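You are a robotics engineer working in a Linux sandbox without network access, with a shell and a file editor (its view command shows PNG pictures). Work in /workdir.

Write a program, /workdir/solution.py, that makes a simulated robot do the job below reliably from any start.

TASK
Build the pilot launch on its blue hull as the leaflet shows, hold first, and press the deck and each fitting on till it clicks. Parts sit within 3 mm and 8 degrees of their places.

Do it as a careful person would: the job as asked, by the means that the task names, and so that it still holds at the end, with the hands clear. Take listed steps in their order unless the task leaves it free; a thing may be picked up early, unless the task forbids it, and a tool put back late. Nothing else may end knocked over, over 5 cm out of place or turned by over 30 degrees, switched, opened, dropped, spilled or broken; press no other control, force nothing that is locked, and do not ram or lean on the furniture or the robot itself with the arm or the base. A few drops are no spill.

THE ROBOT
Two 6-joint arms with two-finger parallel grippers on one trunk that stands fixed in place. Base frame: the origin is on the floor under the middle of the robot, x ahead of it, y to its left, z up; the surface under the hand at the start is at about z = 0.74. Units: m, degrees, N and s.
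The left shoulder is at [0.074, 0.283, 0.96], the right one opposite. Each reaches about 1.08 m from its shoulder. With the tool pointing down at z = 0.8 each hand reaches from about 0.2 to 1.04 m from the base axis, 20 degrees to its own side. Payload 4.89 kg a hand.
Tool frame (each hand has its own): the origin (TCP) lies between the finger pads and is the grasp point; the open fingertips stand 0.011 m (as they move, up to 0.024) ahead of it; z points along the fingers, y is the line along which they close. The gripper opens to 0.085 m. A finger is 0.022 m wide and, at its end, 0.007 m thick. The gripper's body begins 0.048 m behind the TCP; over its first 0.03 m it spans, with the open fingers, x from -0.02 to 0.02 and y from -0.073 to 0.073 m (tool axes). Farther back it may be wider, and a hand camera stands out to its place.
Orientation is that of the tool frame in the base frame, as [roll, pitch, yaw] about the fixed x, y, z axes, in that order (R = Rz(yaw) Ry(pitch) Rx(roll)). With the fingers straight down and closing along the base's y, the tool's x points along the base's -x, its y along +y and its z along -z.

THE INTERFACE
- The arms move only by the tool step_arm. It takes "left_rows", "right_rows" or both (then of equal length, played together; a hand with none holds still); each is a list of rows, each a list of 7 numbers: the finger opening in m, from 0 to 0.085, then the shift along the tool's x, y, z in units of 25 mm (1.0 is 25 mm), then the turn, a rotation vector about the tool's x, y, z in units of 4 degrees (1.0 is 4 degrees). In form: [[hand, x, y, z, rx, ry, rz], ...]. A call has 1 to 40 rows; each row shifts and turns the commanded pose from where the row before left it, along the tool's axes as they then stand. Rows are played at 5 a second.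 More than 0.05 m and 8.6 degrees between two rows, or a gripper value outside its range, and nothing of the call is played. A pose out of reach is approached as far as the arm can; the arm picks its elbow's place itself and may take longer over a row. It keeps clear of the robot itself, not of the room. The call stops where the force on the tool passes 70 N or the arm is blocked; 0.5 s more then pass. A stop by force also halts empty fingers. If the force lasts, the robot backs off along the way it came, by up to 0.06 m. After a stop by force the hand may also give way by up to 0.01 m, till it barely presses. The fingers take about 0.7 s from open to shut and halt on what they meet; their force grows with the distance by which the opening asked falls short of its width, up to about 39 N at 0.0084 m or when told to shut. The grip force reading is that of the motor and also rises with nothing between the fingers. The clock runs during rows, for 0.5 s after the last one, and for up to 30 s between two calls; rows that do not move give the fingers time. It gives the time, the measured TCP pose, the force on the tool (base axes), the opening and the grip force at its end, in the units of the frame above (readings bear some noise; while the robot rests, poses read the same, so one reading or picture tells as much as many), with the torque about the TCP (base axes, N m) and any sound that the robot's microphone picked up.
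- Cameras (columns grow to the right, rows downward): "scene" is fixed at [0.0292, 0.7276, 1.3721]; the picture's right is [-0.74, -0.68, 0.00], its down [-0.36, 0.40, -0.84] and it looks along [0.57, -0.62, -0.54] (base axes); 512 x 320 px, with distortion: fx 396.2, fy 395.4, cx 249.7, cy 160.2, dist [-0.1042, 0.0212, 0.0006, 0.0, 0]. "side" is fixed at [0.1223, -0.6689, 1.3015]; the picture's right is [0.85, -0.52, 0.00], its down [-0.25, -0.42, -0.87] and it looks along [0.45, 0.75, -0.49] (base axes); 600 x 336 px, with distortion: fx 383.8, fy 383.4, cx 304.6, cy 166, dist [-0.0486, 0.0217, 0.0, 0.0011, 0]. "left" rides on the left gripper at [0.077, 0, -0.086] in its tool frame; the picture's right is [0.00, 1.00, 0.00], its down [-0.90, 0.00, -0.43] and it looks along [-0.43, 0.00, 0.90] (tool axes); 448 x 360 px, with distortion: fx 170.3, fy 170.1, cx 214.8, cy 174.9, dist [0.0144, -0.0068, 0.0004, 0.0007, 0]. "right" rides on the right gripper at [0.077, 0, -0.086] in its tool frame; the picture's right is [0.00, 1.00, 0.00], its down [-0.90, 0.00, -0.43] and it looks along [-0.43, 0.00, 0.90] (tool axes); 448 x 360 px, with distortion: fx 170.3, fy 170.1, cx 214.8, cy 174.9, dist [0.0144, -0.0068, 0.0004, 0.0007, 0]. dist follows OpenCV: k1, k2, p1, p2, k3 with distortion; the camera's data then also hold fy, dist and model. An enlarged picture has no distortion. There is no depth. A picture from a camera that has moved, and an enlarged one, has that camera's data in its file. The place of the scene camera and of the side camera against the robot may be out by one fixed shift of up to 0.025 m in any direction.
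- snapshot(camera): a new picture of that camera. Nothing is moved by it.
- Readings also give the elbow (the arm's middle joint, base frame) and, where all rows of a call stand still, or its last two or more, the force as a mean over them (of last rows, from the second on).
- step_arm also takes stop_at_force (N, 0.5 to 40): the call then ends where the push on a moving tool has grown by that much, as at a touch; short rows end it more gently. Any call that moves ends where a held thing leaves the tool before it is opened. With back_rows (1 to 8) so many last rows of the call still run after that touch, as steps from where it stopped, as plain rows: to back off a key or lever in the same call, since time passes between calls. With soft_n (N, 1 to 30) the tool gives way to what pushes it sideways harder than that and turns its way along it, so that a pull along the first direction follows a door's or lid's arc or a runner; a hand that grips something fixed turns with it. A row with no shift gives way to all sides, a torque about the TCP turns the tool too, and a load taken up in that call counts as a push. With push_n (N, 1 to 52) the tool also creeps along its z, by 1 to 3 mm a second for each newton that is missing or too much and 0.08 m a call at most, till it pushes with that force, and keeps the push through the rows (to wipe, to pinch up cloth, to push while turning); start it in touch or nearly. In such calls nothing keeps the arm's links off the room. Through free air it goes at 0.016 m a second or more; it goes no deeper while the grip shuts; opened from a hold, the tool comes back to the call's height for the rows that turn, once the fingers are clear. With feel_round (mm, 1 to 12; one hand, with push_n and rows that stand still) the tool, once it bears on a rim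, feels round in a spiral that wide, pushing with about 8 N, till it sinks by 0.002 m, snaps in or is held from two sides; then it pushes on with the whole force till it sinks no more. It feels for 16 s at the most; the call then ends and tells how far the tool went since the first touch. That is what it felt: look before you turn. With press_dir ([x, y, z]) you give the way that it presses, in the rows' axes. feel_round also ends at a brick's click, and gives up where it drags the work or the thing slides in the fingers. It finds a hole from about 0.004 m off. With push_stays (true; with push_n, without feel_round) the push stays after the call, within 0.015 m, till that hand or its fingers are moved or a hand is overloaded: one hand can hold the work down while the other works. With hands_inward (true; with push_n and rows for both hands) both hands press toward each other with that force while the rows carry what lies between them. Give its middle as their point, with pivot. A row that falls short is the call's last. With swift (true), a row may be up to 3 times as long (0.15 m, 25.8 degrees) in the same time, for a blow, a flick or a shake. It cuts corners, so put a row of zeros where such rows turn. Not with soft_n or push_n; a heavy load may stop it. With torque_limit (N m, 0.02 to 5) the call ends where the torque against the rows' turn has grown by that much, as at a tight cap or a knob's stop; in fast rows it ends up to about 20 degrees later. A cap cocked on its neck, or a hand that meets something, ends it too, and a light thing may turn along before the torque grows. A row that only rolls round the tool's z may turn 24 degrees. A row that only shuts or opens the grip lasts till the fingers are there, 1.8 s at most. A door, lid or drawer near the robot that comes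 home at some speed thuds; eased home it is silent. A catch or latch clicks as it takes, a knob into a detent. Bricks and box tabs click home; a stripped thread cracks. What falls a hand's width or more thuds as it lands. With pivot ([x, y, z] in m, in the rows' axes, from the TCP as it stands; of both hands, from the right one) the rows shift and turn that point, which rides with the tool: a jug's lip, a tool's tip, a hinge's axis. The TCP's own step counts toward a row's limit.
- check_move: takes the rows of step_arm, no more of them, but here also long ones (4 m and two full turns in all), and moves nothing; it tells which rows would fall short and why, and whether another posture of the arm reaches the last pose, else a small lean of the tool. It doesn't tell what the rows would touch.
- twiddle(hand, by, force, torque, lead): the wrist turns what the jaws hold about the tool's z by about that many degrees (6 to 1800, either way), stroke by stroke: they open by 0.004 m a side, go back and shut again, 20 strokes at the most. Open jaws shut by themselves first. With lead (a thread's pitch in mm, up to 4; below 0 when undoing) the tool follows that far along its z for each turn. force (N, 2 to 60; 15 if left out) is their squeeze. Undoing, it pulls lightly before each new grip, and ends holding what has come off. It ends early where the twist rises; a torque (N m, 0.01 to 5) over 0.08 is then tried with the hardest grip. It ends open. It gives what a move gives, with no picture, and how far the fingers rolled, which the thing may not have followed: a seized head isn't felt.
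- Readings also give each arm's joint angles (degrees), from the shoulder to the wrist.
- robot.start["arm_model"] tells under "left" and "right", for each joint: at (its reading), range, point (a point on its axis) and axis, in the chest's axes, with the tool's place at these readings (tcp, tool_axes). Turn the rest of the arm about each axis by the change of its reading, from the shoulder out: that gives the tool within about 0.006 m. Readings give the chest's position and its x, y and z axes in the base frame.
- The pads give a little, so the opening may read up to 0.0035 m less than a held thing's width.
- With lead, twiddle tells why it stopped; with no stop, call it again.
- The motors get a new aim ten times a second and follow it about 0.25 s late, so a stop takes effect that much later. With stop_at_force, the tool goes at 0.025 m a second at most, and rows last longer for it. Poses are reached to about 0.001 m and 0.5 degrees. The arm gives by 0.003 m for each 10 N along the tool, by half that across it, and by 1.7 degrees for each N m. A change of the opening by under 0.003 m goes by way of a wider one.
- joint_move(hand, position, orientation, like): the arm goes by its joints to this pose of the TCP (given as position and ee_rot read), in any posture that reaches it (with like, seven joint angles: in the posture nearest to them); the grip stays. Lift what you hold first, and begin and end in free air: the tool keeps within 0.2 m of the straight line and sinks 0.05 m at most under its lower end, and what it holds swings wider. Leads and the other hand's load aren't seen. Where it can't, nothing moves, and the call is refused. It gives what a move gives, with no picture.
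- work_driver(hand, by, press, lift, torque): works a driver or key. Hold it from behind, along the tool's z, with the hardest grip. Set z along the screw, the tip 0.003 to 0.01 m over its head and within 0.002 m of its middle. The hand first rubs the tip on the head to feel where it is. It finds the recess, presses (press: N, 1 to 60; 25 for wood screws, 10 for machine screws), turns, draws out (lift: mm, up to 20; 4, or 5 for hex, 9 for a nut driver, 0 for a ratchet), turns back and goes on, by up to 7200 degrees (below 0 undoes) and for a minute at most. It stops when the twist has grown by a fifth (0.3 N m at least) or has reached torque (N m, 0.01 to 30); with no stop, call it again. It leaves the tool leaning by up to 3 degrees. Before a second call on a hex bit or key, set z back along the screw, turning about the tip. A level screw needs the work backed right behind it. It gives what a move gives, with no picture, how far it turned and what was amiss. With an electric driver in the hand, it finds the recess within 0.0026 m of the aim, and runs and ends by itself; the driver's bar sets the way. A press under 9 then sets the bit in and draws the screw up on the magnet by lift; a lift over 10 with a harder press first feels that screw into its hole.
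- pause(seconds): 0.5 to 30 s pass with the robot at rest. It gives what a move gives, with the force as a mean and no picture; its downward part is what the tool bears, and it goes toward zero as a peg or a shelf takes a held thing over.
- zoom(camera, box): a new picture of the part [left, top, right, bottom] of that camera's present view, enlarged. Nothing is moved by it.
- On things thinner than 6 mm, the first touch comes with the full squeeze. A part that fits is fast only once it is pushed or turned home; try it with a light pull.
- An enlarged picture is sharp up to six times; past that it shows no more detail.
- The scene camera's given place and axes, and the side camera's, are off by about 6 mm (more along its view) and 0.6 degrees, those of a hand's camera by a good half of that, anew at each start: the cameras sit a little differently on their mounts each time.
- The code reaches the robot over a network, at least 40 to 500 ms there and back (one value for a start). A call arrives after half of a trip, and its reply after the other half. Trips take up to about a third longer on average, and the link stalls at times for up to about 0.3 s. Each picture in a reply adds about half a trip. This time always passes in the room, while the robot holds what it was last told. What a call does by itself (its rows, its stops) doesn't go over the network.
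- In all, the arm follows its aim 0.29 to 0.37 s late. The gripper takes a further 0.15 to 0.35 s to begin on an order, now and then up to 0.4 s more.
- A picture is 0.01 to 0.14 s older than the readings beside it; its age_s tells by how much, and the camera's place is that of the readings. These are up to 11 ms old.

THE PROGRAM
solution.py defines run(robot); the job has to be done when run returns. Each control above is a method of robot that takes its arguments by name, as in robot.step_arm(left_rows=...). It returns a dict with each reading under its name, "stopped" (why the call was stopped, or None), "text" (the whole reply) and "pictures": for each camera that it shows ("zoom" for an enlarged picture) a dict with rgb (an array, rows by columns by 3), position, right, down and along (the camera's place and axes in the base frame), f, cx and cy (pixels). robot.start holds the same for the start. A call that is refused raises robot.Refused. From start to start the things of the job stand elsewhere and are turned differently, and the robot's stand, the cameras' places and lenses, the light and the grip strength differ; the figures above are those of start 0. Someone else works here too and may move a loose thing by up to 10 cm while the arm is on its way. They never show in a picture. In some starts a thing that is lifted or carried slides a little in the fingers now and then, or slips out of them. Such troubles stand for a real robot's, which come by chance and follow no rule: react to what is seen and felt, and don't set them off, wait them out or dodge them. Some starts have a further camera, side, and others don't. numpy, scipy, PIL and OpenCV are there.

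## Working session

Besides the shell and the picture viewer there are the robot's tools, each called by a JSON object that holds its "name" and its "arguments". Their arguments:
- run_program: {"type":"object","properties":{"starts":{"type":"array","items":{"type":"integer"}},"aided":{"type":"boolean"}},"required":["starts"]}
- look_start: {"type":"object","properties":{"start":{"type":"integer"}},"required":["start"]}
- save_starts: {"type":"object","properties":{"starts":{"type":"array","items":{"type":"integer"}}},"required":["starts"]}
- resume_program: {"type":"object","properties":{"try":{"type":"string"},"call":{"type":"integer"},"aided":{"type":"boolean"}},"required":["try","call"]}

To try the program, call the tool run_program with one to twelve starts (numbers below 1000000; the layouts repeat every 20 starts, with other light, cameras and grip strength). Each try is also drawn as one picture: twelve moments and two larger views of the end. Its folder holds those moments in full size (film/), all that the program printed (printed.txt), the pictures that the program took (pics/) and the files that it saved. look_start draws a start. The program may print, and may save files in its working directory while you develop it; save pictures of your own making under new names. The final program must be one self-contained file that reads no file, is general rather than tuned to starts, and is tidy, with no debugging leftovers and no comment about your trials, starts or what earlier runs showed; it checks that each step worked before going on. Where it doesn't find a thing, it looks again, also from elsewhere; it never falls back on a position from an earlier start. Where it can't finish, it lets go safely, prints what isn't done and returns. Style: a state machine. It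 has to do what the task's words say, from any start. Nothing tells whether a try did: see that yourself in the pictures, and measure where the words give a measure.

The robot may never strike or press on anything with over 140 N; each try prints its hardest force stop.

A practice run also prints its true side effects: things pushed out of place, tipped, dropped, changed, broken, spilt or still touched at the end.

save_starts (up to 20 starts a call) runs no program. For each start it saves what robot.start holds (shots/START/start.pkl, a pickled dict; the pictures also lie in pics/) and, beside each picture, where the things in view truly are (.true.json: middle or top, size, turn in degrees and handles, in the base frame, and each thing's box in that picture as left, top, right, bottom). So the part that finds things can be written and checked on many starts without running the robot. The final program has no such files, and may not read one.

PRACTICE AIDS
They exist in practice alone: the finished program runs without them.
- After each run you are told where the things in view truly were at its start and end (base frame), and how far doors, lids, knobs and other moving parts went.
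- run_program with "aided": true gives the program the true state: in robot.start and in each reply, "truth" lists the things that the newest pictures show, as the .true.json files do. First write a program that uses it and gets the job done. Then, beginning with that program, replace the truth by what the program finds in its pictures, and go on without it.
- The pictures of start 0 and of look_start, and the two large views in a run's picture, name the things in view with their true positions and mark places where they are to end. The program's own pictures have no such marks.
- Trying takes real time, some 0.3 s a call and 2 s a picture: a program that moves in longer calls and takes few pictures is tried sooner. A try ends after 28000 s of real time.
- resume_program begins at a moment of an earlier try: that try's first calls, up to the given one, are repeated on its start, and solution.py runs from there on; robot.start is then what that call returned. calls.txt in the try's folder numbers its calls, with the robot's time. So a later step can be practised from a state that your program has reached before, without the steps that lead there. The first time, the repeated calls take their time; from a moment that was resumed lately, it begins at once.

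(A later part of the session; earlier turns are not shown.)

{"name": "run_program", "arguments": {"starts": [21,22,23,24,25,26,27,28,29,30,31,32]}}

```text
start 21: the program ran to its end; ended at 1318 s after 598 calls; force stops 0; side effects: none; picture: runs/018_start21/film.png
truly, at the start (base frame, m): steering servo middle [0.813, 0.49, 0.753], turned 86.0 degrees; launch motor middle [0.619, 0.38, 0.75], turned -136.0 degrees; launch battery middle [0.693, 0.521, 0.75], turned 109.0 degrees; trim weight middle [0.825, 0.202, 0.748], turned 89.0 degrees; main deck middle [0.533, 0.229, 0.758], turned -90.0 degrees; deck bollard middle [0.618, 0.212, 0.75], turned -178.0 degrees; deck bollard middle [0.689, 0.409, 0.75], turned -78.0 degrees; deck bollard middle [0.735, 0.367, 0.75], turned 34.0 degrees; deck bollard middle [0.849, 0.309, 0.75], turned -116.0 degrees; towing post middle [0.738, -0.264, 0.753], turned 1.0 degrees; anchor winch middle [0.771, -0.165, 0.753], turned -44.0 degrees; launch cabin middle [0.53, 0.043, 0.756], turned -101.0 degrees; life raft middle [0.651, -0.084, 0.753], turned -98.0 degrees; mushroom vent middle [0.76, -0.106, 0.75], turned -110.0 degrees; smoke stack middle [0.793, -0.217, 0.757], turned -25.0 degrees; wheelhouse middle [0.498, -0.131, 0.756], turned 106.0 degrees
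truly, at the end (base frame, m): steering servo middle [0.709, 0.221, 0.789], turned -90.0 degrees; launch motor middle [0.709, 0.178, 0.786], turned -90.0 degrees; launch battery middle [0.71, 0.115, 0.786], turned -90.0 degrees; trim weight middle [0.709, 0.068, 0.784], turned 90.0 degrees; main deck middle [0.71, 0.145, 0.829], turned -90.0 degrees; deck bollard middle [0.744, 0.02, 0.82], turned 92.0 degrees; deck bollard middle [0.675, 0.292, 0.82], turned -18.0 degrees; deck bollard middle [0.745, 0.292, 0.82], turned 49.0 degrees; deck bollard middle [0.674, 0.02, 0.82], turned 154.0 degrees; towing post middle [0.71, 0.272, 0.823], turned 75.0 degrees; anchor winch middle [0.709, -0.007, 0.823], turned 90.0 degrees; launch cabin middle [0.71, 0.105, 0.837], turned -90.0 degrees; life raft middle [0.71, 0.229, 0.833], turned -90.0 degrees; mushroom vent middle [0.71, 0.136, 0.857], turned -167.0 degrees; smoke stack middle [0.71, 0.185, 0.857], turned 4.0 degrees; wheelhouse middle [0.71, 0.093, 0.863], turned -89.0 degrees
The pilot launch is built.
sim 1318 s, cpu 51 s

start 22: the program ran to its end; ended at 1210 s after 539 calls; force stops 0; side effects: none; picture: runs/018_start22/film.png
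truly, at the start (base frame, m): steering servo middle [0.683, 0.359, 0.753], turned 65.0 degrees; launch motor middle [0.456, 0.299, 0.75], turned -123.0 degrees; launch battery middle [0.878, 0.349, 0.75], turned 21.0 degrees; trim weight middle [0.771, 0.263, 0.748], turned 44.0 degrees; main deck middle [0.514, 0.09, 0.758], turned -87.0 degrees; deck bollard middle [0.607, 0.282, 0.75], turned 2.0 degrees; deck bollard middle [0.571, 0.286, 0.75], turned -69.0 degrees; deck bollard middle [0.808, 0.081, 0.75], turned 60.0 degrees; deck bollard middle [0.724, 0.296, 0.75], turned -164.0 degrees; towing post middle [0.771, -0.146, 0.753], turned 159.0 degrees; anchor winch middle [0.533, -0.192, 0.753], turned 135.0 degrees; launch cabin middle [0.482, -0.078, 0.756], turned 28.0 degrees; life raft middle [0.819, -0.327, 0.753], turned -84.0 degrees; mushroom vent middle [0.734, -0.315, 0.75], turned 72.0 degrees; smoke stack middle [0.566, -0.269, 0.757], turned 0.0 degrees; wheelhouse middle [0.448, -0.356, 0.756], turned 124.0 degrees
truly, at the end (base frame, m): steering servo middle [0.66, 0.072, 0.789], turned -90.0 degrees; launch motor middle [0.66, 0.028, 0.786], turned -90.0 degrees; launch battery middle [0.659, -0.034, 0.786], turned -90.0 degrees; trim weight middle [0.66, -0.083, 0.784], turned -90.0 degrees; main deck middle [0.66, -0.005, 0.829], turned -90.0 degrees; deck bollard middle [0.625, -0.13, 0.82], turned -73.0 degrees; deck bollard middle [0.695, 0.142, 0.82], turned -144.0 degrees; deck bollard middle [0.695, -0.13, 0.82], turned 1.0 degrees; deck bollard middle [0.625, 0.142, 0.82], turned 120.0 degrees; towing post middle [0.66, 0.122, 0.823], turned -156.0 degrees; anchor winch middle [0.66, -0.157, 0.823], turned -90.0 degrees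; launch cabin middle [0.66, -0.045, 0.837], turned -90.0 degrees; life raft middle [0.66, 0.079, 0.833], turned 89.0 degrees; mushroom vent middle [0.66, -0.014, 0.857], turned 146.0 degrees; smoke stack middle [0.66, 0.035, 0.857], turned 29.0 degrees; wheelhouse middle [0.66, -0.057, 0.863], turned -90.0 degrees
The pilot launch is built.
sim 1210 s, cpu 26 s

start 23: the program ran to its end; ended at 1172 s after 603 calls; force stops 0; side effects: none; picture: runs/018_start23/film.png
truly, at the start (base frame, m): steering servo middle [0.655, 0.225, 0.753], turned 42.0 degrees; launch motor middle [0.46, 0.146, 0.75], turned -154.0 degrees; launch battery middle [0.465, 0.25, 0.75], turned 134.0 degrees; trim weight middle [0.613, 0.206, 0.748], turned -177.0 degrees; main deck middle [0.47, -0.002, 0.758], turned -84.0 degrees; deck bollard middle [0.77, -0.001, 0.75], turned 72.0 degrees; deck bollard middle [0.393, 0.153, 0.75], turned -126.0 degrees; deck bollard middle [0.638, 0.162, 0.75], turned -51.0 degrees; deck bollard middle [0.557, 0.326, 0.75], turned 70.0 degrees; towing post middle [0.503, -0.227, 0.753], turned -155.0 degrees; anchor winch middle [0.624, -0.347, 0.753], turned -59.0 degrees; launch cabin middle [0.392, -0.177, 0.756], turned -96.0 degrees; life raft middle [0.493, -0.144, 0.753], turned -32.0 degrees; mushroom vent middle [0.81, -0.3, 0.75], turned 22.0 degrees; smoke stack middle [0.723, -0.203, 0.757], turned 22.0 degrees; wheelhouse middle [0.506, -0.324, 0.756], turned 151.0 degrees
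truly, at the end (base frame, m): steering servo middle [0.609, 0.021, 0.789], turned -90.0 degrees; launch motor middle [0.61, -0.022, 0.786], turned -90.0 degrees; launch battery middle [0.609, -0.084, 0.786], turned 90.0 degrees; trim weight middle [0.609, -0.133, 0.784], turned 90.0 degrees; main deck middle [0.61, -0.055, 0.829], turned -90.0 degrees; deck bollard middle [0.645, -0.18, 0.82], turned 147.0 degrees; deck bollard middle [0.575, -0.18, 0.82], turned 159.0 degrees; deck bollard middle [0.645, 0.092, 0.82], turned -51.0 degrees; deck bollard middle [0.575, 0.092, 0.82], turned -5.0 degrees; towing post middle [0.61, 0.072, 0.823], turned -81.0 degrees; anchor winch middle [0.61, -0.207, 0.823], turned 90.0 degrees; launch cabin middle [0.61, -0.095, 0.837], turned -90.0 degrees; life raft middle [0.609, 0.029, 0.833], turned 89.0 degrees; mushroom vent middle [0.61, -0.064, 0.857], turned 79.0 degrees; smoke stack middle [0.61, -0.015, 0.857], turned 97.0 degrees; wheelhouse middle [0.61, -0.107, 0.863], turned -90.0 degrees
The pilot launch is built.
sim 1172 s, cpu 49 s

start 24: the program ran to its end; ended at 1042 s after 550 calls; force stops 0; side effects: none; picture: runs/018_start24/film.png
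truly, at the start (base frame, m): steering servo middle [0.626, 0.3, 0.753], turned -28.0 degrees; launch motor middle [0.699, 0.35, 0.75], turned -130.0 degrees; launch battery middle [0.715, 0.158, 0.75], turned 80.0 degrees; trim weight middle [0.568, 0.375, 0.748], turned 86.0 degrees; main deck middle [0.433, 0.092, 0.758], turned -81.0 degrees; deck bollard middle [0.617, 0.455, 0.75], turned 154.0 degrees; deck bollard middle [0.486, 0.475, 0.75], turned 99.0 degrees; deck bollard middle [0.399, 0.363, 0.75], turned 164.0 degrees; deck bollard middle [0.451, 0.447, 0.75], turned -18.0 degrees; towing post middle [0.648, -0.219, 0.753], turned 162.0 degrees; anchor winch middle [0.545, -0.34, 0.753], turned 58.0 degrees; launch cabin middle [0.454, -0.126, 0.756], turned 4.0 degrees; life raft middle [0.39, -0.291, 0.753], turned 48.0 degrees; mushroom vent middle [0.765, -0.398, 0.75], turned 164.0 degrees; smoke stack middle [0.802, -0.343, 0.757], turned -2.0 degrees; wheelhouse middle [0.706, -0.289, 0.756], turned -89.0 degrees
truly, at the end (base frame, m): steering servo middle [0.61, 0.122, 0.789], turned -90.0 degrees; launch motor middle [0.611, 0.078, 0.786], turned -90.0 degrees; launch battery middle [0.61, 0.016, 0.786], turned -90.0 degrees; trim weight middle [0.61, -0.033, 0.784], turned -90.0 degrees; main deck middle [0.61, 0.045, 0.829], turned -90.0 degrees; deck bollard middle [0.645, 0.192, 0.82], turned 65.0 degrees; deck bollard middle [0.575, 0.192, 0.82], turned -6.0 degrees; deck bollard middle [0.645, -0.08, 0.82], turned 74.0 degrees; deck bollard middle [0.575, -0.08, 0.82], turned -138.0 degrees; towing post middle [0.61, 0.172, 0.823], turned -108.0 degrees; anchor winch middle [0.61, -0.107, 0.823], turned 90.0 degrees; launch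 cabin middle [0.61, 0.005, 0.837], turned -90.0 degrees; life raft middle [0.61, 0.129, 0.833], turned 91.0 degrees; mushroom vent middle [0.61, 0.036, 0.857], turned -92.0 degrees; smoke stack middle [0.61, 0.085, 0.857], turned 28.0 degrees; wheelhouse middle [0.61, -0.007, 0.863], turned -90.0 degrees
The pilot launch is built.
sim 1042 s, cpu 34 s

start 25: the program ran to its end; ended at 1233 s after 512 calls; force stops 0; side effects: none; picture: runs/018_start25/film.png
truly, at the start (base frame, m): steering servo middle [0.814, 0.307, 0.753], turned 79.0 degrees; launch motor middle [0.572, 0.324, 0.75], turned 118.0 degrees; launch battery middle [0.799, 0.359, 0.75], turned -4.0 degrees; trim weight middle [0.899, 0.207, 0.748], turned -79.0 degrees; main deck middle [0.612, 0.175, 0.758], turned -97.0 degrees; deck bollard middle [0.523, 0.408, 0.75], turned 121.0 degrees; deck bollard middle [0.727, 0.399, 0.75], turned 99.0 degrees; deck bollard middle [0.74, 0.504, 0.75], turned -47.0 degrees; deck bollard middle [0.884, 0.284, 0.75], turned -29.0 degrees; towing post middle [0.575, -0.103, 0.753], turned 36.0 degrees; anchor winch middle [0.806, -0.159, 0.753], turned 8.0 degrees; launch cabin middle [0.623, 0.021, 0.756], turned -7.0 degrees; life raft middle [0.794, -0.21, 0.753], turned 58.0 degrees; mushroom vent middle [0.657, -0.249, 0.75], turned -25.0 degrees; smoke stack middle [0.793, -0.26, 0.757], turned -59.0 degrees; wheelhouse middle [0.601, -0.18, 0.756], turned -163.0 degrees
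truly, at the end (base frame, m): steering servo middle [0.759, 0.172, 0.789], turned -90.0 degrees; launch motor middle [0.76, 0.128, 0.786], turned -90.0 degrees; launch battery middle [0.76, 0.066, 0.786], turned -90.0 degrees; trim weight middle [0.76, 0.017, 0.784], turned -90.0 degrees; main deck middle [0.76, 0.095, 0.829], turned -90.0 degrees; deck bollard middle [0.795, 0.242, 0.82], turned 106.0 degrees; deck bollard middle [0.725, -0.03, 0.82], turned 9.0 degrees; deck bollard middle [0.725, 0.242, 0.82], turned -62.0 degrees; deck bollard middle [0.795, -0.03, 0.82], turned -120.0 degrees; towing post middle [0.76, 0.222, 0.823], turned -24.0 degrees; anchor winch middle [0.76, -0.057, 0.823], turned 90.0 degrees; launch cabin middle [0.76, 0.055, 0.837], turned -90.0 degrees; life raft middle [0.76, 0.179, 0.833], turned -90.0 degrees; mushroom vent middle [0.76, 0.086, 0.857], turned 66.0 degrees; smoke stack middle [0.76, 0.135, 0.857], turned -27.0 degrees; wheelhouse middle [0.76, 0.043, 0.863], turned -90.0 degrees
The pilot launch is built.
sim 1233 s, cpu 28 s

start 26: the program ran to its end; ended at 401 s after 189 calls; force stops 0; side effects: none; picture: runs/018_start26/film.png
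truly, at the start (base frame, m): steering servo middle [0.684, 0.456, 0.753], turned 40.0 degrees; launch motor middle [0.544, 0.373, 0.75], turned -12.0 degrees; launch battery middle [0.921, 0.521, 0.75], turned -94.0 degrees; trim weight middle [0.633, 0.424, 0.748], turned 93.0 degrees; main deck middle [0.587, 0.22, 0.758], turned -82.0 degrees; deck bollard middle [0.789, 0.407, 0.75], turned -68.0 degrees; deck bollard middle [0.666, 0.072, 0.75], turned -42.0 degrees; deck bollard middle [0.709, 0.345, 0.75], turned 71.0 degrees; deck bollard middle [0.673, 0.154, 0.75], turned -88.0 degrees; towing post middle [0.882, -0.162, 0.753], turned -114.0 degrees; anchor winch middle [0.907, -0.074, 0.753], turned 130.0 degrees; launch cabin middle [0.723, -0.207, 0.756], turned -9.0 degrees; life raft middle [0.543, -0.199, 0.753], turned -105.0 degrees; mushroom vent middle [0.592, 0.008, 0.75], turned -29.0 degrees; smoke stack middle [0.588, 0.062, 0.757], turned 22.0 degrees; wheelhouse middle [0.567, -0.063, 0.756], turned -160.0 degrees
truly, at the end (base frame, m): steering servo middle [0.684, 0.456, 0.753], turned 40.0 degrees; launch motor middle [0.544, 0.373, 0.75], turned -12.0 degrees; launch battery middle [0.921, 0.521, 0.75], turned -94.0 degrees; trim weight middle [0.757, 0.078, 0.79], turned -85.0 degrees; main deck middle [0.587, 0.22, 0.758], turned -82.0 degrees; deck bollard middle [0.789, 0.407, 0.75], turned -68.0 degrees; deck bollard middle [0.666, 0.072, 0.75], turned -42.0 degrees; deck bollard middle [0.709, 0.345, 0.75], turned 71.0 degrees; deck bollard middle [0.673, 0.154, 0.75], turned -88.0 degrees; towing post middle [0.882, -0.162, 0.753], turned -114.0 degrees; anchor winch middle [0.907, -0.074, 0.753], turned 130.0 degrees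; launch cabin middle [0.723, -0.207, 0.756], turned -9.0 degrees; life raft middle [0.543, -0.199, 0.753], turned -105.0 degrees; mushroom vent middle [0.592, 0.008, 0.75], turned -29.0 degrees; smoke stack middle [0.588, 0.062, 0.757], turned 22.0 degrees; wheelhouse middle [0.567, -0.063, 0.756], turned -160.0 degrees
Not done, as the trim weight is out of reach: trim weight, battery, motor, servo, deck, bollard, bollard, bollard, bollard, winch, towing post, life raft, cabin, smoke stack, vent, wheelhouse, roof, radar dome, mast
sim 401 s, cpu 29 s

start 27: the program ran to its end; ended at 1044 s after 514 calls; force stops 0; side effects: none; picture: runs/018_start27/film.png
truly, at the start (base frame, m): steering servo middle [0.632, 0.502, 0.753], turned -43.0 degrees; launch motor middle [0.542, 0.583, 0.75], turned -96.0 degrees; launch battery middle [0.578, 0.437, 0.75], turned 176.0 degrees; trim weight middle [0.917, 0.166, 0.748], turned -9.0 degrees; main deck middle [0.63, 0.202, 0.758], turned 89.0 degrees; deck bollard middle [0.658, 0.331, 0.75], turned -48.0 degrees; deck bollard middle [0.773, 0.473, 0.75], turned 134.0 degrees; deck bollard middle [0.667, 0.447, 0.75], turned -143.0 degrees; deck bollard middle [0.657, 0.409, 0.75], turned -129.0 degrees; towing post middle [0.828, -0.142, 0.753], turned 25.0 degrees; anchor winch middle [0.866, 0.158, 0.753], turned 24.0 degrees; launch cabin middle [0.591, 0.02, 0.756], turned -93.0 degrees; life raft middle [0.917, -0.194, 0.753], turned -35.0 degrees; mushroom vent middle [0.595, -0.092, 0.75], turned 175.0 degrees; smoke stack middle [0.596, -0.193, 0.757], turned -88.0 degrees; wheelhouse middle [0.897, -0.01, 0.756], turned 97.0 degrees
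truly, at the end (base frame, m): steering servo middle [0.759, 0.172, 0.789], turned -90.0 degrees; launch motor middle [0.76, 0.128, 0.786], turned -90.0 degrees; launch battery middle [0.76, 0.065, 0.786], turned 90.0 degrees; main deck middle [0.76, 0.095, 0.829], turned -90.0 degrees; deck bollard middle [0.795, -0.03, 0.82], turned -123.0 degrees; deck bollard middle [0.724, 0.242, 0.82], turned 120.0 degrees; deck bollard middle [0.794, 0.242, 0.82], turned 157.0 degrees; deck bollard middle [0.725, -0.03, 0.82], turned 139.0 degrees; towing post middle [0.759, 0.222, 0.823], turned 40.0 degrees; anchor winch middle [0.76, -0.057, 0.823], turned -90.0 degrees; launch cabin middle [0.76, 0.055, 0.837], turned -90.0 degrees; life raft middle [0.759, 0.179, 0.833], turned 90.0 degrees; mushroom vent middle [0.76, 0.086, 0.857], turned 115.0 degrees; smoke stack middle [0.76, 0.135, 0.857], turned -57.0 degrees; wheelhouse middle [0.76, 0.043, 0.863], turned -90.0 degrees; wheelhouse roof middle [0.76, 0.041, 0.882], turned -90.0 degrees
The pilot launch is built.
sim 1044 s, cpu 28 s

start 28: the program ran to its end; ended at 1253 s after 596 calls; force stops 0; side effects: none; picture: runs/018_start28/film.png
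truly, at the start (base frame, m): steering servo middle [0.725, 0.293, 0.753], turned 44.0 degrees; launch motor middle [0.651, 0.5, 0.75], turned -134.0 degrees; launch battery middle [0.69, 0.359, 0.75], turned 101.0 degrees; trim weight middle [0.831, 0.3, 0.748], turned -63.0 degrees; main deck middle [0.609, 0.153, 0.758], turned 78.0 degrees; deck bollard middle [0.805, 0.492, 0.75], turned -63.0 degrees; deck bollard middle [0.556, 0.533, 0.75], turned -112.0 degrees; deck bollard middle [0.898, 0.262, 0.75], turned -112.0 degrees; deck bollard middle [0.924, 0.179, 0.75], turned -135.0 degrees; towing post middle [0.749, -0.244, 0.753], turned 43.0 degrees; anchor winch middle [0.623, -0.166, 0.753], turned 47.0 degrees; launch cabin middle [0.593, -0.014, 0.756], turned 1.0 degrees; life raft middle [0.889, -0.314, 0.753], turned 141.0 degrees; mushroom vent middle [0.891, -0.156, 0.75], turned 132.0 degrees; smoke stack middle [0.71, -0.298, 0.757], turned -46.0 degrees; wheelhouse middle [0.814, -0.188, 0.756], turned -6.0 degrees
truly, at the end (base frame, m): steering servo middle [0.76, 0.172, 0.789], turned 90.0 degrees; launch motor middle [0.76, 0.129, 0.786], turned -90.0 degrees; launch battery middle [0.76, 0.066, 0.786], turned 90.0 degrees; trim weight middle [0.759, 0.016, 0.784], turned -90.0 degrees; main deck middle [0.76, 0.095, 0.829], turned -90.0 degrees; deck bollard middle [0.725, 0.242, 0.82], turned -153.0 degrees; deck bollard middle [0.795, -0.03, 0.82], turned -24.0 degrees; deck bollard middle [0.795, 0.242, 0.82], turned -161.0 degrees; deck bollard middle [0.725, -0.03, 0.82], turned 135.0 degrees; towing post middle [0.76, 0.222, 0.823], turned 163.0 degrees; anchor winch middle [0.76, -0.057, 0.823], turned 90.0 degrees; launch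 cabin middle [0.76, 0.055, 0.837], turned -90.0 degrees; life raft middle [0.76, 0.179, 0.833], turned -90.0 degrees; mushroom vent middle [0.76, 0.086, 0.857], turned -150.0 degrees; smoke stack middle [0.76, 0.135, 0.857], turned -15.0 degrees; wheelhouse middle [0.76, 0.043, 0.863], turned -90.0 degrees
The pilot launch is built.
sim 1253 s, cpu 40 s

start 29: the program ran to its end; ended at 1211 s after 531 calls; force stops 0; side effects: none; picture: runs/018_start29/film.png
truly, at the start (base frame, m): steering servo middle [0.482, 0.198, 0.753], turned 14.0 degrees; launch motor middle [0.536, 0.238, 0.75], turned 81.0 degrees; launch battery middle [0.71, 0.223, 0.75], turned 97.0 degrees; trim weight middle [0.857, 0.135, 0.748], turned -113.0 degrees; main deck middle [0.545, 0.065, 0.758], turned -88.0 degrees; deck bollard middle [0.531, 0.313, 0.75], turned -44.0 degrees; deck bollard middle [0.621, 0.024, 0.75], turned 69.0 degrees; deck bollard middle [0.77, 0.238, 0.75], turned 146.0 degrees; deck bollard middle [0.531, 0.353, 0.75], turned 78.0 degrees; towing post middle [0.829, -0.066, 0.753], turned 80.0 degrees; anchor winch middle [0.689, -0.322, 0.753], turned -14.0 degrees; launch cabin middle [0.514, -0.125, 0.756], turned -68.0 degrees; life raft middle [0.593, -0.11, 0.753], turned 128.0 degrees; mushroom vent middle [0.889, -0.333, 0.75], turned -104.0 degrees; smoke stack middle [0.864, 0.004, 0.757], turned 130.0 degrees; wheelhouse middle [0.574, -0.234, 0.756], turned -44.0 degrees
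truly, at the end (base frame, m): steering servo middle [0.709, 0.072, 0.789], turned -90.0 degrees; launch motor middle [0.709, 0.028, 0.786], turned -90.0 degrees; launch battery middle [0.71, -0.034, 0.786], turned 90.0 degrees; trim weight middle [0.709, -0.083, 0.784], turned 90.0 degrees; main deck middle [0.709, -0.005, 0.829], turned -90.0 degrees; deck bollard middle [0.744, 0.142, 0.82], turned -59.0 degrees; deck bollard middle [0.744, -0.13, 0.82], turned 143.0 degrees; deck bollard middle [0.674, -0.13, 0.82], turned 71.0 degrees; deck bollard middle [0.674, 0.142, 0.82], turned -11.0 degrees; towing post middle [0.709, 0.122, 0.823], turned 155.0 degrees; anchor winch middle [0.709, -0.157, 0.823], turned 90.0 degrees; launch cabin middle [0.709, -0.045, 0.837], turned -91.0 degrees; life raft middle [0.709, 0.079, 0.833], turned 91.0 degrees; mushroom vent middle [0.709, -0.014, 0.857], turned -9.0 degrees; smoke stack middle [0.709, 0.035, 0.857], turned 130.0 degrees; wheelhouse middle [0.709, -0.057, 0.863], turned -91.0 degrees
The pilot launch is built.
sim 1211 s, cpu 31 s

start 30: the program ran to its end; ended at 1194 s after 522 calls; force stops 0; side effects: none; picture: runs/018_start30/film.png
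truly, at the start (base frame, m): steering servo middle [0.854, 0.204, 0.753], turned -34.0 degrees; launch motor middle [0.526, 0.312, 0.75], turned -16.0 degrees; launch battery middle [0.646, 0.308, 0.75], turned -18.0 degrees; trim weight middle [0.76, 0.199, 0.748], turned -136.0 degrees; main deck middle [0.554, 0.11, 0.758], turned 86.0 degrees; deck bollard middle [0.837, 0.257, 0.75], turned 58.0 degrees; deck bollard middle [0.825, -0.063, 0.75], turned -55.0 degrees; deck bollard middle [0.719, 0.427, 0.75], turned 159.0 degrees; deck bollard middle [0.523, 0.249, 0.75], turned -2.0 degrees; towing post middle [0.718, -0.276, 0.753], turned -68.0 degrees; anchor winch middle [0.664, -0.366, 0.753], turned -42.0 degrees; launch cabin middle [0.842, -0.244, 0.756], turned -41.0 degrees; life raft middle [0.761, -0.268, 0.753], turned -179.0 degrees; mushroom vent middle [0.514, -0.272, 0.75], turned -74.0 degrees; smoke stack middle [0.87, -0.042, 0.757], turned 170.0 degrees; wheelhouse middle [0.562, -0.08, 0.756], turned 120.0 degrees
truly, at the end (base frame, m): steering servo middle [0.71, 0.073, 0.789], turned -90.0 degrees; launch motor middle [0.71, 0.03, 0.786], turned -90.0 degrees; launch battery middle [0.71, -0.033, 0.786], turned -90.0 degrees; trim weight middle [0.71, -0.082, 0.784], turned 90.0 degrees; main deck middle [0.71, -0.004, 0.829], turned -90.0 degrees; deck bollard middle [0.744, 0.143, 0.82], turned -17.0 degrees; deck bollard middle [0.745, -0.129, 0.82], turned 4.0 degrees; deck bollard middle [0.674, 0.143, 0.82], turned 70.0 degrees; deck bollard middle [0.675, -0.129, 0.82], turned -77.0 degrees; towing post middle [0.709, 0.123, 0.823], turned -8.0 degrees; anchor winch middle [0.71, -0.156, 0.823], turned 90.0 degrees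; launch cabin middle [0.71, -0.044, 0.837], turned -90.0 degrees; life raft middle [0.71, 0.08, 0.833], turned -90.0 degrees; mushroom vent middle [0.71, -0.013, 0.857], turned 2.0 degrees; smoke stack middle [0.71, 0.036, 0.857], turned 153.0 degrees; wheelhouse middle [0.71, -0.056, 0.863], turned -91.0 degrees
The pilot launch is built.
sim 1194 s, cpu 43 s

start 31: the program ran to its end; ended at 1304 s after 549 calls; force stops 0; side effects: none; picture: runs/018_start31/film.png
truly, at the start (base frame, m): steering servo middle [0.694, 0.288, 0.753], turned -173.0 degrees; launch motor middle [0.604, 0.476, 0.75], turned 153.0 degrees; launch battery middle [0.761, 0.308, 0.75], turned -56.0 degrees; trim weight middle [0.575, 0.298, 0.748], turned 130.0 degrees; main deck middle [0.456, 0.192, 0.758], turned 97.0 degrees; deck bollard middle [0.691, 0.405, 0.75], turned -78.0 degrees; deck bollard middle [0.54, 0.157, 0.75], turned -69.0 degrees; deck bollard middle [0.646, 0.33, 0.75], turned -79.0 degrees; deck bollard middle [0.483, 0.405, 0.75], turned -19.0 degrees; towing post middle [0.665, -0.131, 0.753], turned 78.0 degrees; anchor winch middle [0.559, 0.066, 0.753], turned -165.0 degrees; launch cabin middle [0.476, -0.152, 0.756], turned 109.0 degrees; life raft middle [0.785, -0.085, 0.753], turned 77.0 degrees; mushroom vent middle [0.552, -0.062, 0.75], turned -19.0 degrees; smoke stack middle [0.596, -0.238, 0.757], turned 151.0 degrees; wheelhouse middle [0.748, -0.177, 0.756], turned 29.0 degrees
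truly, at the end (base frame, m): steering servo middle [0.659, 0.172, 0.789], turned 90.0 degrees; launch motor middle [0.659, 0.128, 0.786], turned -90.0 degrees; launch battery middle [0.659, 0.066, 0.786], turned 90.0 degrees; trim weight middle [0.66, 0.017, 0.784], turned 90.0 degrees; main deck middle [0.659, 0.095, 0.829], turned -90.0 degrees; deck bollard middle [0.624, 0.242, 0.82], turned -93.0 degrees; deck bollard middle [0.695, -0.03, 0.82], turned -144.0 degrees; deck bollard middle [0.625, -0.03, 0.82], turned 146.0 degrees; deck bollard middle [0.694, 0.242, 0.82], turned -34.0 degrees; towing post middle [0.659, 0.222, 0.823], turned 107.0 degrees; anchor winch middle [0.66, -0.057, 0.823], turned 90.0 degrees; launch cabin middle [0.659, 0.055, 0.837], turned -90.0 degrees; life raft middle [0.659, 0.179, 0.833], turned 91.0 degrees; mushroom vent middle [0.659, 0.086, 0.857], turned -81.0 degrees; smoke stack middle [0.659, 0.135, 0.857], turned 178.0 degrees; wheelhouse middle [0.659, 0.043, 0.863], turned -90.0 degrees
The pilot launch is built.
sim 1304 s, cpu 33 s

start 32: the program ran to its end; ended at 1199 s after 560 calls; force stops 0; side effects: none; picture: runs/018_start32/film.png
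truly, at the start (base frame, m): steering servo middle [0.789, 0.212, 0.753], turned -145.0 degrees; launch motor middle [0.627, 0.387, 0.75], turned 41.0 degrees; launch battery middle [0.708, 0.282, 0.75], turned 120.0 degrees; trim weight middle [0.74, 0.37, 0.748], turned -68.0 degrees; main deck middle [0.552, 0.011, 0.758], turned -90.0 degrees; deck bollard middle [0.962, 0.358, 0.75], turned -10.0 degrees; deck bollard middle [0.67, 0.207, 0.75], turned 6.0 degrees; deck bollard middle [0.647, 0.243, 0.75], turned 53.0 degrees; deck bollard middle [0.548, 0.166, 0.75], turned -144.0 degrees; towing post middle [0.788, -0.237, 0.753], turned -31.0 degrees; anchor winch middle [0.498, -0.154, 0.753], turned 88.0 degrees; launch cabin middle [0.551, -0.342, 0.756], turned -95.0 degrees; life raft middle [0.545, -0.24, 0.753], turned 10.0 degrees; mushroom vent middle [0.635, -0.293, 0.75], turned -150.0 degrees; smoke stack middle [0.688, -0.37, 0.757], turned 120.0 degrees; wheelhouse middle [0.838, -0.335, 0.756], turned 162.0 degrees
truly, at the end (base frame, m): steering servo middle [0.71, 0.073, 0.789], turned 90.0 degrees; launch motor middle [0.71, 0.03, 0.786], turned -90.0 degrees; launch battery middle [0.71, -0.034, 0.786], turned 90.0 degrees; trim weight middle [0.71, -0.082, 0.784], turned -90.0 degrees; main deck middle [0.71, -0.004, 0.829], turned -90.0 degrees; deck bollard middle [0.675, 0.143, 0.82], turned -100.0 degrees; deck bollard middle [0.675, -0.129, 0.82], turned 6.0 degrees; deck bollard middle [0.745, 0.143, 0.82], turned 24.0 degrees; deck bollard middle [0.745, -0.129, 0.82], turned -114.0 degrees; towing post middle [0.71, 0.123, 0.823], turned 28.0 degrees; anchor winch middle [0.71, -0.156, 0.823], turned 90.0 degrees; launch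 cabin middle [0.71, -0.044, 0.837], turned -90.0 degrees; life raft middle [0.71, 0.08, 0.833], turned 91.0 degrees; mushroom vent middle [0.71, -0.013, 0.857], turned -73.0 degrees; smoke stack middle [0.71, 0.036, 0.857], turned 165.0 degrees; wheelhouse middle [0.71, -0.056, 0.863], turned -90.0 degrees
The pilot launch is built.
sim 1199 s, cpu 42 s
```

```bash
cd /workdir; python3 summ.py runs/018_start* | cut -c1-420; python3 - <<'E'
import cv2,numpy as np,glob
ims=[cv2.imread(f'runs/018_start{n}/end.png') for n in range(21,33)]
ims=[cv2.resize(i[40:290,:448],None,fx=.9,fy=.9) for i in ims]
cv2.imwrite('pics/m.png',np.vstack([np.hstack(ims[k:k+4]) for k in range(0,12,4)]))
E
```

```text
== runs/018_start21 The pilot launch is built. / sim 1318 s, cpu 51 s
  #80 trim weig l RELAY w18 c0.7 pin0.5 r(1.1,0.3 0.98) g(-0.0,0.7 0.98) <set_down> <ex#95 1.00> FOUND[0.574 -0.061 0.748] up[-0.00 -0.00 1.00]
  #197 servo l pin0.3 r(-1.9,4.1 0.18) <miss_pick>
  #203 servo l L20/20 pinGONE <sweep> <ex#210 0.87> FOUND[0.760 0.433 0.753] up[0.00 -0.00 1.00]
  #464 wheelhous l pin1.0 r(-0.0,-0.3 0.85) g(-0.0,-0.1 0.81) sl0.2/0.89 | F1 [0.8 0.3 5.7] P t2.0 t0.6 t0.8 t0.7 F2 [-0.3 -0.2 0.7] <ex#489 1.00> FOUND[0.709 0.093 0.862] up[0.00 0.00 1.00]
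== runs/018_start22 The pilot launch is built. / sim 1210 s, cpu 26 s
  #335 life raft r pin0.8 r(0.1,-0.4 0.99) g(0.0,0.1 0.99) sl0.0/0.82 | F1 [-0.7 0.0 5.2] P t1.2 SNAP,POP t0.1 F1 [1.3 0.4 0.1] <press_again> deck SNAP t0.2 F1 [0.0 0.1 0.2]
  #410 vent r pin0.6 r(-0.2,-0.0 0.93) g(-0.1,1.2 0.97) sl0.0/0.68 | F1 [-0.2 0.4 5.1] P t1.5 SNAP,POP t0.6 F1 [-0.2 0.7 0.6] <press_again> cabin SNAP t0.3 F1 [0.1 -0.4 0.3]
== runs/018_start23 The pilot launch is built. / sim 1172 s, cpu 49 s
  #138 motor r pin2.1 r(0.2,-4.2 0.12) <miss_pick>
  #145 motor r L20/20 pinGONE <sweep> <ex#153 0.80> FOUND[0.429 0.187 0.750] up[0.00 -0.00 1.00]
  #348 towing po r pin1.7 r(-0.2,0.1 0.82) <miss_pick>
  #471 wheelhous r pin0.6 r(-0.1,-0.2 0.94) g(0.2,-0.4 0.91) sl0.0/0.87 | F1 [0.2 -1.4 5.8] P t1.4 t0.1 t0.3 t0.5 F2 [0.3 0.3 0.5] <ex#495 1.00> FOUND[0.610 -0.106 0.863] up[0.00 0.00 1.00]
== runs/018_start24 The pilot launch is built. / sim 1042 s, cpu 34 s
  #108 battery l RELAY w56 c0.8 pin3.4 r(-0.1,-0.6 0.82) g(-0.0,-2.3 0.88) {draw_out:the held thing left the tool; the comman} <lose_part> <sweep> <ex#122 0.87> FOUND[0.715 0.159 0.750] up[-0.00 -0.00 1.00]
  #130 battery l RELAY w56 c1.5 pin0.1 r(-0.1,-0.7 0.84) g(-0.0,-2.4 0.85) <set_down> <ex#146 1.00> FOUND[0.510 0.293 0.750] up[-0.00 0.00 1.00]
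  #326 winch r pin1.3 r(0.0,0.0 0.96) g(-0.1,0.0 0.96) sl1.5/0.75 | SNAP t-0.1 F2 [-0.6 0.4 -0.1]
== runs/018_start25 The pilot launch is built. / sim 1233 s, cpu 28 s
== runs/018_start26 Not done, as the trim weight is out of reach: trim weight, battery, motor, servo, deck, bollard, bollard, bollard, bollard, winch, towing post, life raft, cabin, smoke stack, vent, wheelhouse, roof, radar dome, mast / sim 401 s, cpu 29 s
  #80 trim weig l pin1.1 r(-0.9,-0.2 1.00) g(0.2,0.4 0.99) {carry_over:the held thing left the tool; the comman} <lose_part> <sweep> <ex#95 1.00> NONE <sweep> <sweep> <sweep> <sweep> <sweep> <sweep> <sweep> <ex#140 0.59> NONE <ex#148 0.52> NONE <sweep> <sweep> <ex#166 0.28> NONE <ex#174 0.28> FOUND[0.752 0.049 0.794] up[-0.99 0.00 0.15]
== runs/018_start27 The pilot launch is built. / sim 1044 s, cpu 28 s
  #415 wheelhous l L20/20 pin0.3 r(-0.2,-0.3 0.90) g(0.3,-1.6 0.87) sl3.3/0.37 | t7.4 F1 [-0.2 0.2 7.4] P t1.6 SNAP t0.5 F2 [-0.9 -0.5 0.5]
== runs/018_start28 The pilot launch is built. / sim 1253 s, cpu 40 s
  #80 trim weig l L10/10 pin2.4 r(0.7,-3.5 0.15) <miss_pick>
  #87 trim weig l L10/10 pinGONE <sweep> <ex#94 0.89> FOUND[0.813 0.392 0.748] up[0.00 0.00 1.00]
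  #179 servo l L25/25 RELAY w26 c7.5 pin1.0 r(-0.0,0.3 0.97) g(0.1,1.1 0.98) <set_down> <ex#195 1.00> FOUND[0.585 0.330 0.753] up[0.00 -0.00 1.00]
  #203 servo l pin0.3 r(-0.1,0.6 0.97) g(-0.1,-0.8 0.86) sl3.0/0.81 | t0.5 F2 [-0.1 -0.3 0.4] P t0.2 F1 [-0.3 0.0 0.2]
  #242 bollard l pin0.1 r(-0.3,0.1 0.77) g(-0.1,1.6 0.82) {carry_over:the held thing left the tool; the comman} <lose_part> <sweep> <ex#256 0.84> FOUND[0.716 0.290 0.747] up[1.00 0.00 0.08]
  #264 bollard l L18/65 RELAY w16 c8.0 pin0.3 r(0.0,0.2 0.67) g(-1.3,-0.0 0.71) <set_down> <ex#279 1.00> FOUND[0.601 0.091 0.750] up[0.00 0.00 1.00]
== runs/018_start29 The pilot launch is built. / sim 1211 s, cpu 31 s
  #161 servo l pin0.1 r(2.5,3.8 0.19) <miss_pick>
  #167 servo l L20/20 pinGONE <sweep> <ex#174 0.83> FOUND[0.554 0.240 0.754] up[-0.00 0.00 1.00]
== runs/018_start30 The pilot launch is built. / sim 1194 s, cpu 43 s
  #388 wheelhous l pin0.6 r(0.1,0.2 0.89) g(-0.0,0.1 0.88) sl0.0/0.87 | F1 [0.4 -0.3 6.5] P t1.2 t-0.1 t-0.1 t0.0 F2 [-0.7 0.1 0.0] <ex#415 1.00> FOUND[0.709 -0.057 0.863] up[-0.00 0.00 1.00]
== runs/018_start31 The pilot launch is built. / sim 1304 s, cpu 33 s
  #166 servo l L10/10 RELAY w26 c3.7 pin1.0 r(0.1,0.0 1.00) g(-0.0,-0.4 0.92) <set_down> <ex#180 1.00> FOUND[0.486 0.007 0.754] up[0.00 -0.00 1.00]
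== runs/018_start32 The pilot launch is built. / sim 1199 s, cpu 42 s
  #424 wheelhous r pin3.9 r(-0.3,0.4 0.92) g(0.1,0.5 0.92) sl0.0/0.87 | F1 [0.1 0.2 6.2] P t1.3 t0.3 t0.3 t0.3 F1 [0.3 -0.2 0.3] <ex#450 1.00> FOUND[0.710 -0.056 0.862] up[-0.00 -0.00 1.00]
```

View /workdir/pics/m.png

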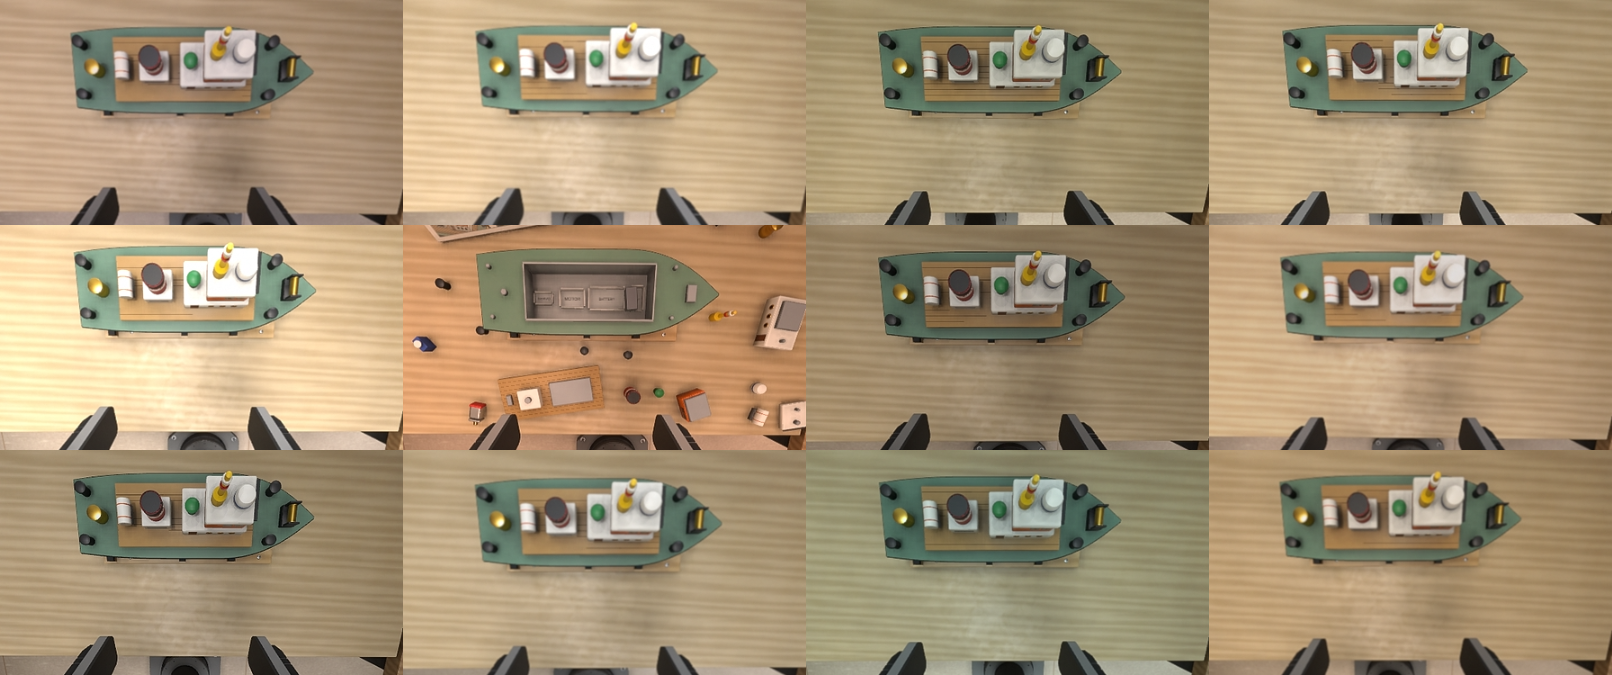

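```bash
cd /workdir && for n in 21 23 30 32; do python3 summ.py runs/018_start$n -a | grep -E "wheelh" | cut -c1-330; done; awk '/#464 approach/,/#510 /' runs/018_start21/events.txt | cut -c1-200 | head -60
```

```text
  #464 wheelhous l pin1.0 r(-0.0,-0.3 0.85) g(-0.0,-0.1 0.81) sl0.2/0.89 | F1 [0.8 0.3 5.7] P t2.0 t0.6 t0.8 t0.7 F2 [-0.3 -0.2 0.7] <ex#489 1.00> FOUND[0.709 0.093 0.862] up[0.00 0.00 1.00]
  #497 wheelhous l pin0.6 r(0.2,0.1 0.89) g(-0.0,0.7 0.88) sl0.0/0.74 | F1 [-0.1 -0.4 6.0] P t2.2 SNAP t1.0 F1 [0.7 0.0 1.0]
  #471 wheelhous r pin0.6 r(-0.1,-0.2 0.94) g(0.2,-0.4 0.91) sl0.0/0.87 | F1 [0.2 -1.4 5.8] P t1.4 t0.1 t0.3 t0.5 F2 [0.3 0.3 0.5] <ex#495 1.00> FOUND[0.610 -0.106 0.863] up[0.00 0.00 1.00]
  #503 wheelhous r pin0.4 r(0.1,0.4 0.88) g(-0.6,0.6 0.93) sl0.0/0.72 | F1 [0.3 1.9 6.1] P t1.4 SNAP t0.5 F1 [-0.4 -0.1 0.5]
  #388 wheelhous l pin0.6 r(0.1,0.2 0.89) g(-0.0,0.1 0.88) sl0.0/0.87 | F1 [0.4 -0.3 6.5] P t1.2 t-0.1 t-0.1 t0.0 F2 [-0.7 0.1 0.0] <ex#415 1.00> FOUND[0.709 -0.057 0.863] up[-0.00 0.00 1.00]
  #424 wheelhous r pin0.2 r(-0.1,-0.0 0.93) g(-0.1,-0.8 0.93) sl0.0/0.76 | F1 [0.3 0.0 5.7] P SNAP t0.6 F1 [-0.6 -0.2 0.6]
  #424 wheelhous r pin3.9 r(-0.3,0.4 0.92) g(0.1,0.5 0.92) sl0.0/0.87 | F1 [0.1 0.2 6.2] P t1.3 t0.3 t0.3 t0.3 F1 [0.3 -0.2 0.3] <ex#450 1.00> FOUND[0.710 -0.056 0.862] up[-0.00 -0.00 1.00]
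  #458 wheelhous r pin0.5 r(0.0,-0.0 0.92) g(-0.0,0.4 0.92) sl0.0/0.76 | F1 [0.1 0.3 6.7] P t1.4 SNAP t0.5 F2 [-0.5 0.1 0.5]
966s #464 approach wheelhouse left at [0.498 -0.132 0.756] like 0.66 cost 1.2 lean 0/0 width 46 final True
     #465 l 15 {} [497.7 -129.9 842.5] F [-0.1 -0.3 0.2] gap 55.4
     pinpoint moved 1.0 mm 1 deg
970s #466 reach_down 
     #467 l 4 {} [497.2 -131.5 806.0] F [0.2 -0.1 0.0] gap 55.4
     #468 l 12 {'stop_at_force': 4} [497.8 -132.7 768.5] F [0.6 0.0 -0.5] gap 55.4
     fit_resting wheelhouse d [-0.0 -0.3 -0.0] 0.1 met 0.85
976s #469 grasp 
     #470 l 2 {} [497.8 -132.7 768.5] F [-0.2 0.0 1.5] gap 46.2
     fit_resting wheelhouse d [-0.0 -0.1 -0.0] 0.2 met 0.81
979s #471 carry_over 
     #472 l 20 {} [708.0 90.6 915.5] F [0.3 0.3 -0.3] gap 46.2
984s #472 check_hold 
     slide 0.2 agree 0.89
984s #473 insert goal [710.0 91.3 874.3]
     #474 l 5 {'stop_at_force': 4} [709.8 91.1 895.1] F [-0.5 0.7 -0.8] gap 46.2
     #475 l 7 {'stop_at_force': 4} [709.8 91.3 885.5] F [-0.7 1.1 0.0] gap 46.2
     #476 l 4 {'stop_at_force': 2.5} [709.7 91.0 884.4] F [-0.8 0.8 0.1] gap 46.2
     #477 l 9 {'stop_at_force': 1.2} [710.8 91.6 880.0] F [-0.1 0.0 -0.4] gap 46.2
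993s #477 release 
     #478 l 2 {} [710.8 91.6 880.0] F [-0.1 0.1 0.1] gap 53.5
     #479 l 7 {} [710.6 90.7 933.4] F [-0.1 0.1 0.2] gap 53.5
997s #479 press_on 
     PRESS wheelhouse [710.0 93.0 902.3]
     #480 l 7 {} [709.8 92.5 916.8] F [0.2 -0.1 -0.4] gap 0.0
     #481 l 3 {'stop_at_force': 4} [710.6 92.8 914.2] F [0.1 -0.3 -0.2] gap 0.0
     #482 l 5 {'stop_at_force': 2.5} [709.5 93.2 911.6] F [-0.2 -0.6 -0.4] gap 0.0
     #483 l 2 {'stop_at_force': 2.5} [709.6 93.4 910.5] F [-0.8 0.4 -0.6] gap 0.0
     #484 l 2 {'stop_at_force': 2.5} [709.7 92.2 911.6] F [-1.1 -0.8 0.7] gap 0.0
     #485 l 40 {'stop_at_force': 1.2} [709.8 93.2 904.3] F [0.0 0.3 0.0] gap 0.0 stopped in row 40 (left hand): the force on the tool changed by as much as was asked; the 
     #486 l 30 {'stop_at_force': 1.8} [709.4 92.8 902.9] F [0.2 -0.6 0.5] gap 0.0 stopped in row 14 (left hand): the force on the tool changed by as much as was asked; the 
     #487 l 24 {'stop_at_force': 2.5} [710.6 93.3 903.1] F [0.4 0.3 0.5] gap 0.0 stopped in row 11 (left hand): the force on the tool changed by as much as was asked; the 
     #488 l 25 {'stop_at_force': 3.5} [709.7 92.8 903.0] F [0.3 0.4 1.3] gap 0.0 stopped in row 6 (left hand): the force on the tool changed by as much as was asked; the c
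     #489 l 5 {} [710.2 92.0 933.4] F [-0.0 0.1 0.1] gap 0.0
1026s #489 choose 
1026s #489 examine wheelhouse [0.710 0.093 0.862] up[0.00 -0.00 1.00] like 1.00
     #490 l 14 {} [756.0 119.8 1015.4] F [0.2 0.1 0.0] gap 84.8
     #492 l 17 {} [683.4 138.4 1017.4] F [0.1 -0.0 0.1] gap 84.8
     #494 l 17 {} [664.9 67.0 1015.4] F [0.0 -0.1 0.2] gap 84.8
     #496 l 17 {} [736.5 47.5 1017.1] F [0.1 -0.1 0.1] gap 84.8
     locate 4 wheelhouse [0.709 0.093 0.862] up[0.00 0.00 1.00] like 1.00 cpu 16
1044s #497 choose 
1044s #497 approach wheelhouse left at [0.709 0.093 0.862] like 1.00 cost 1.2 lean 0/0 width 46 final True
     #498 l 32 {} [708.8 92.0 949.3] F [0.2 -0.1 -0.1] gap 56.0
     pinpoint moved 0.6 mm 0 deg
1067s #499 reach_down 
     #500 l 4 {} [707.8 93.6 910.8] F [0.1 -0.1 -0.0] gap 56.0
     #501 l 12 {'stop_at_force': 4} [710.1 91.9 872.5] F [-0.2 0.0 -0.4] gap 56.0
     fit_resting wheelhouse d [0.2 0.1 0.0] 0.0 met 0.89
1074s #502 grasp 
     #503 l 2 {} [709.9 91.9 872.4] F [-0.1 -0.0 0.1] gap 46.3
     fit_resting wheelhouse d [-0.0 0.7 -0.0] 0.0 met 0.88
1077s #504 carry_over 
     #505 l 29 {} [711.0 94.0 909.9] F [-0.2 -0.2 -0.1] gap 46.3
1084s #505 check_hold 
     slide 0.0 agree 0.74
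1084s #506 insert goal [710.0 94.2 872.0]
     #507 l 5 {'stop_at_force': 4} [709.6 94.5 894.1] F [0.2 -0.3 0.5] gap 46.3
     #508 l 8 {'stop_at_force': 4} [709.6 94.5 884.4] F [-0.8 0.2 0.3] gap 46.3
     #509 l 5 {'stop_at_force': 2.5} [710.8 94.3 880.4] F [0.8 0.7 -0.9] gap 46.3
```

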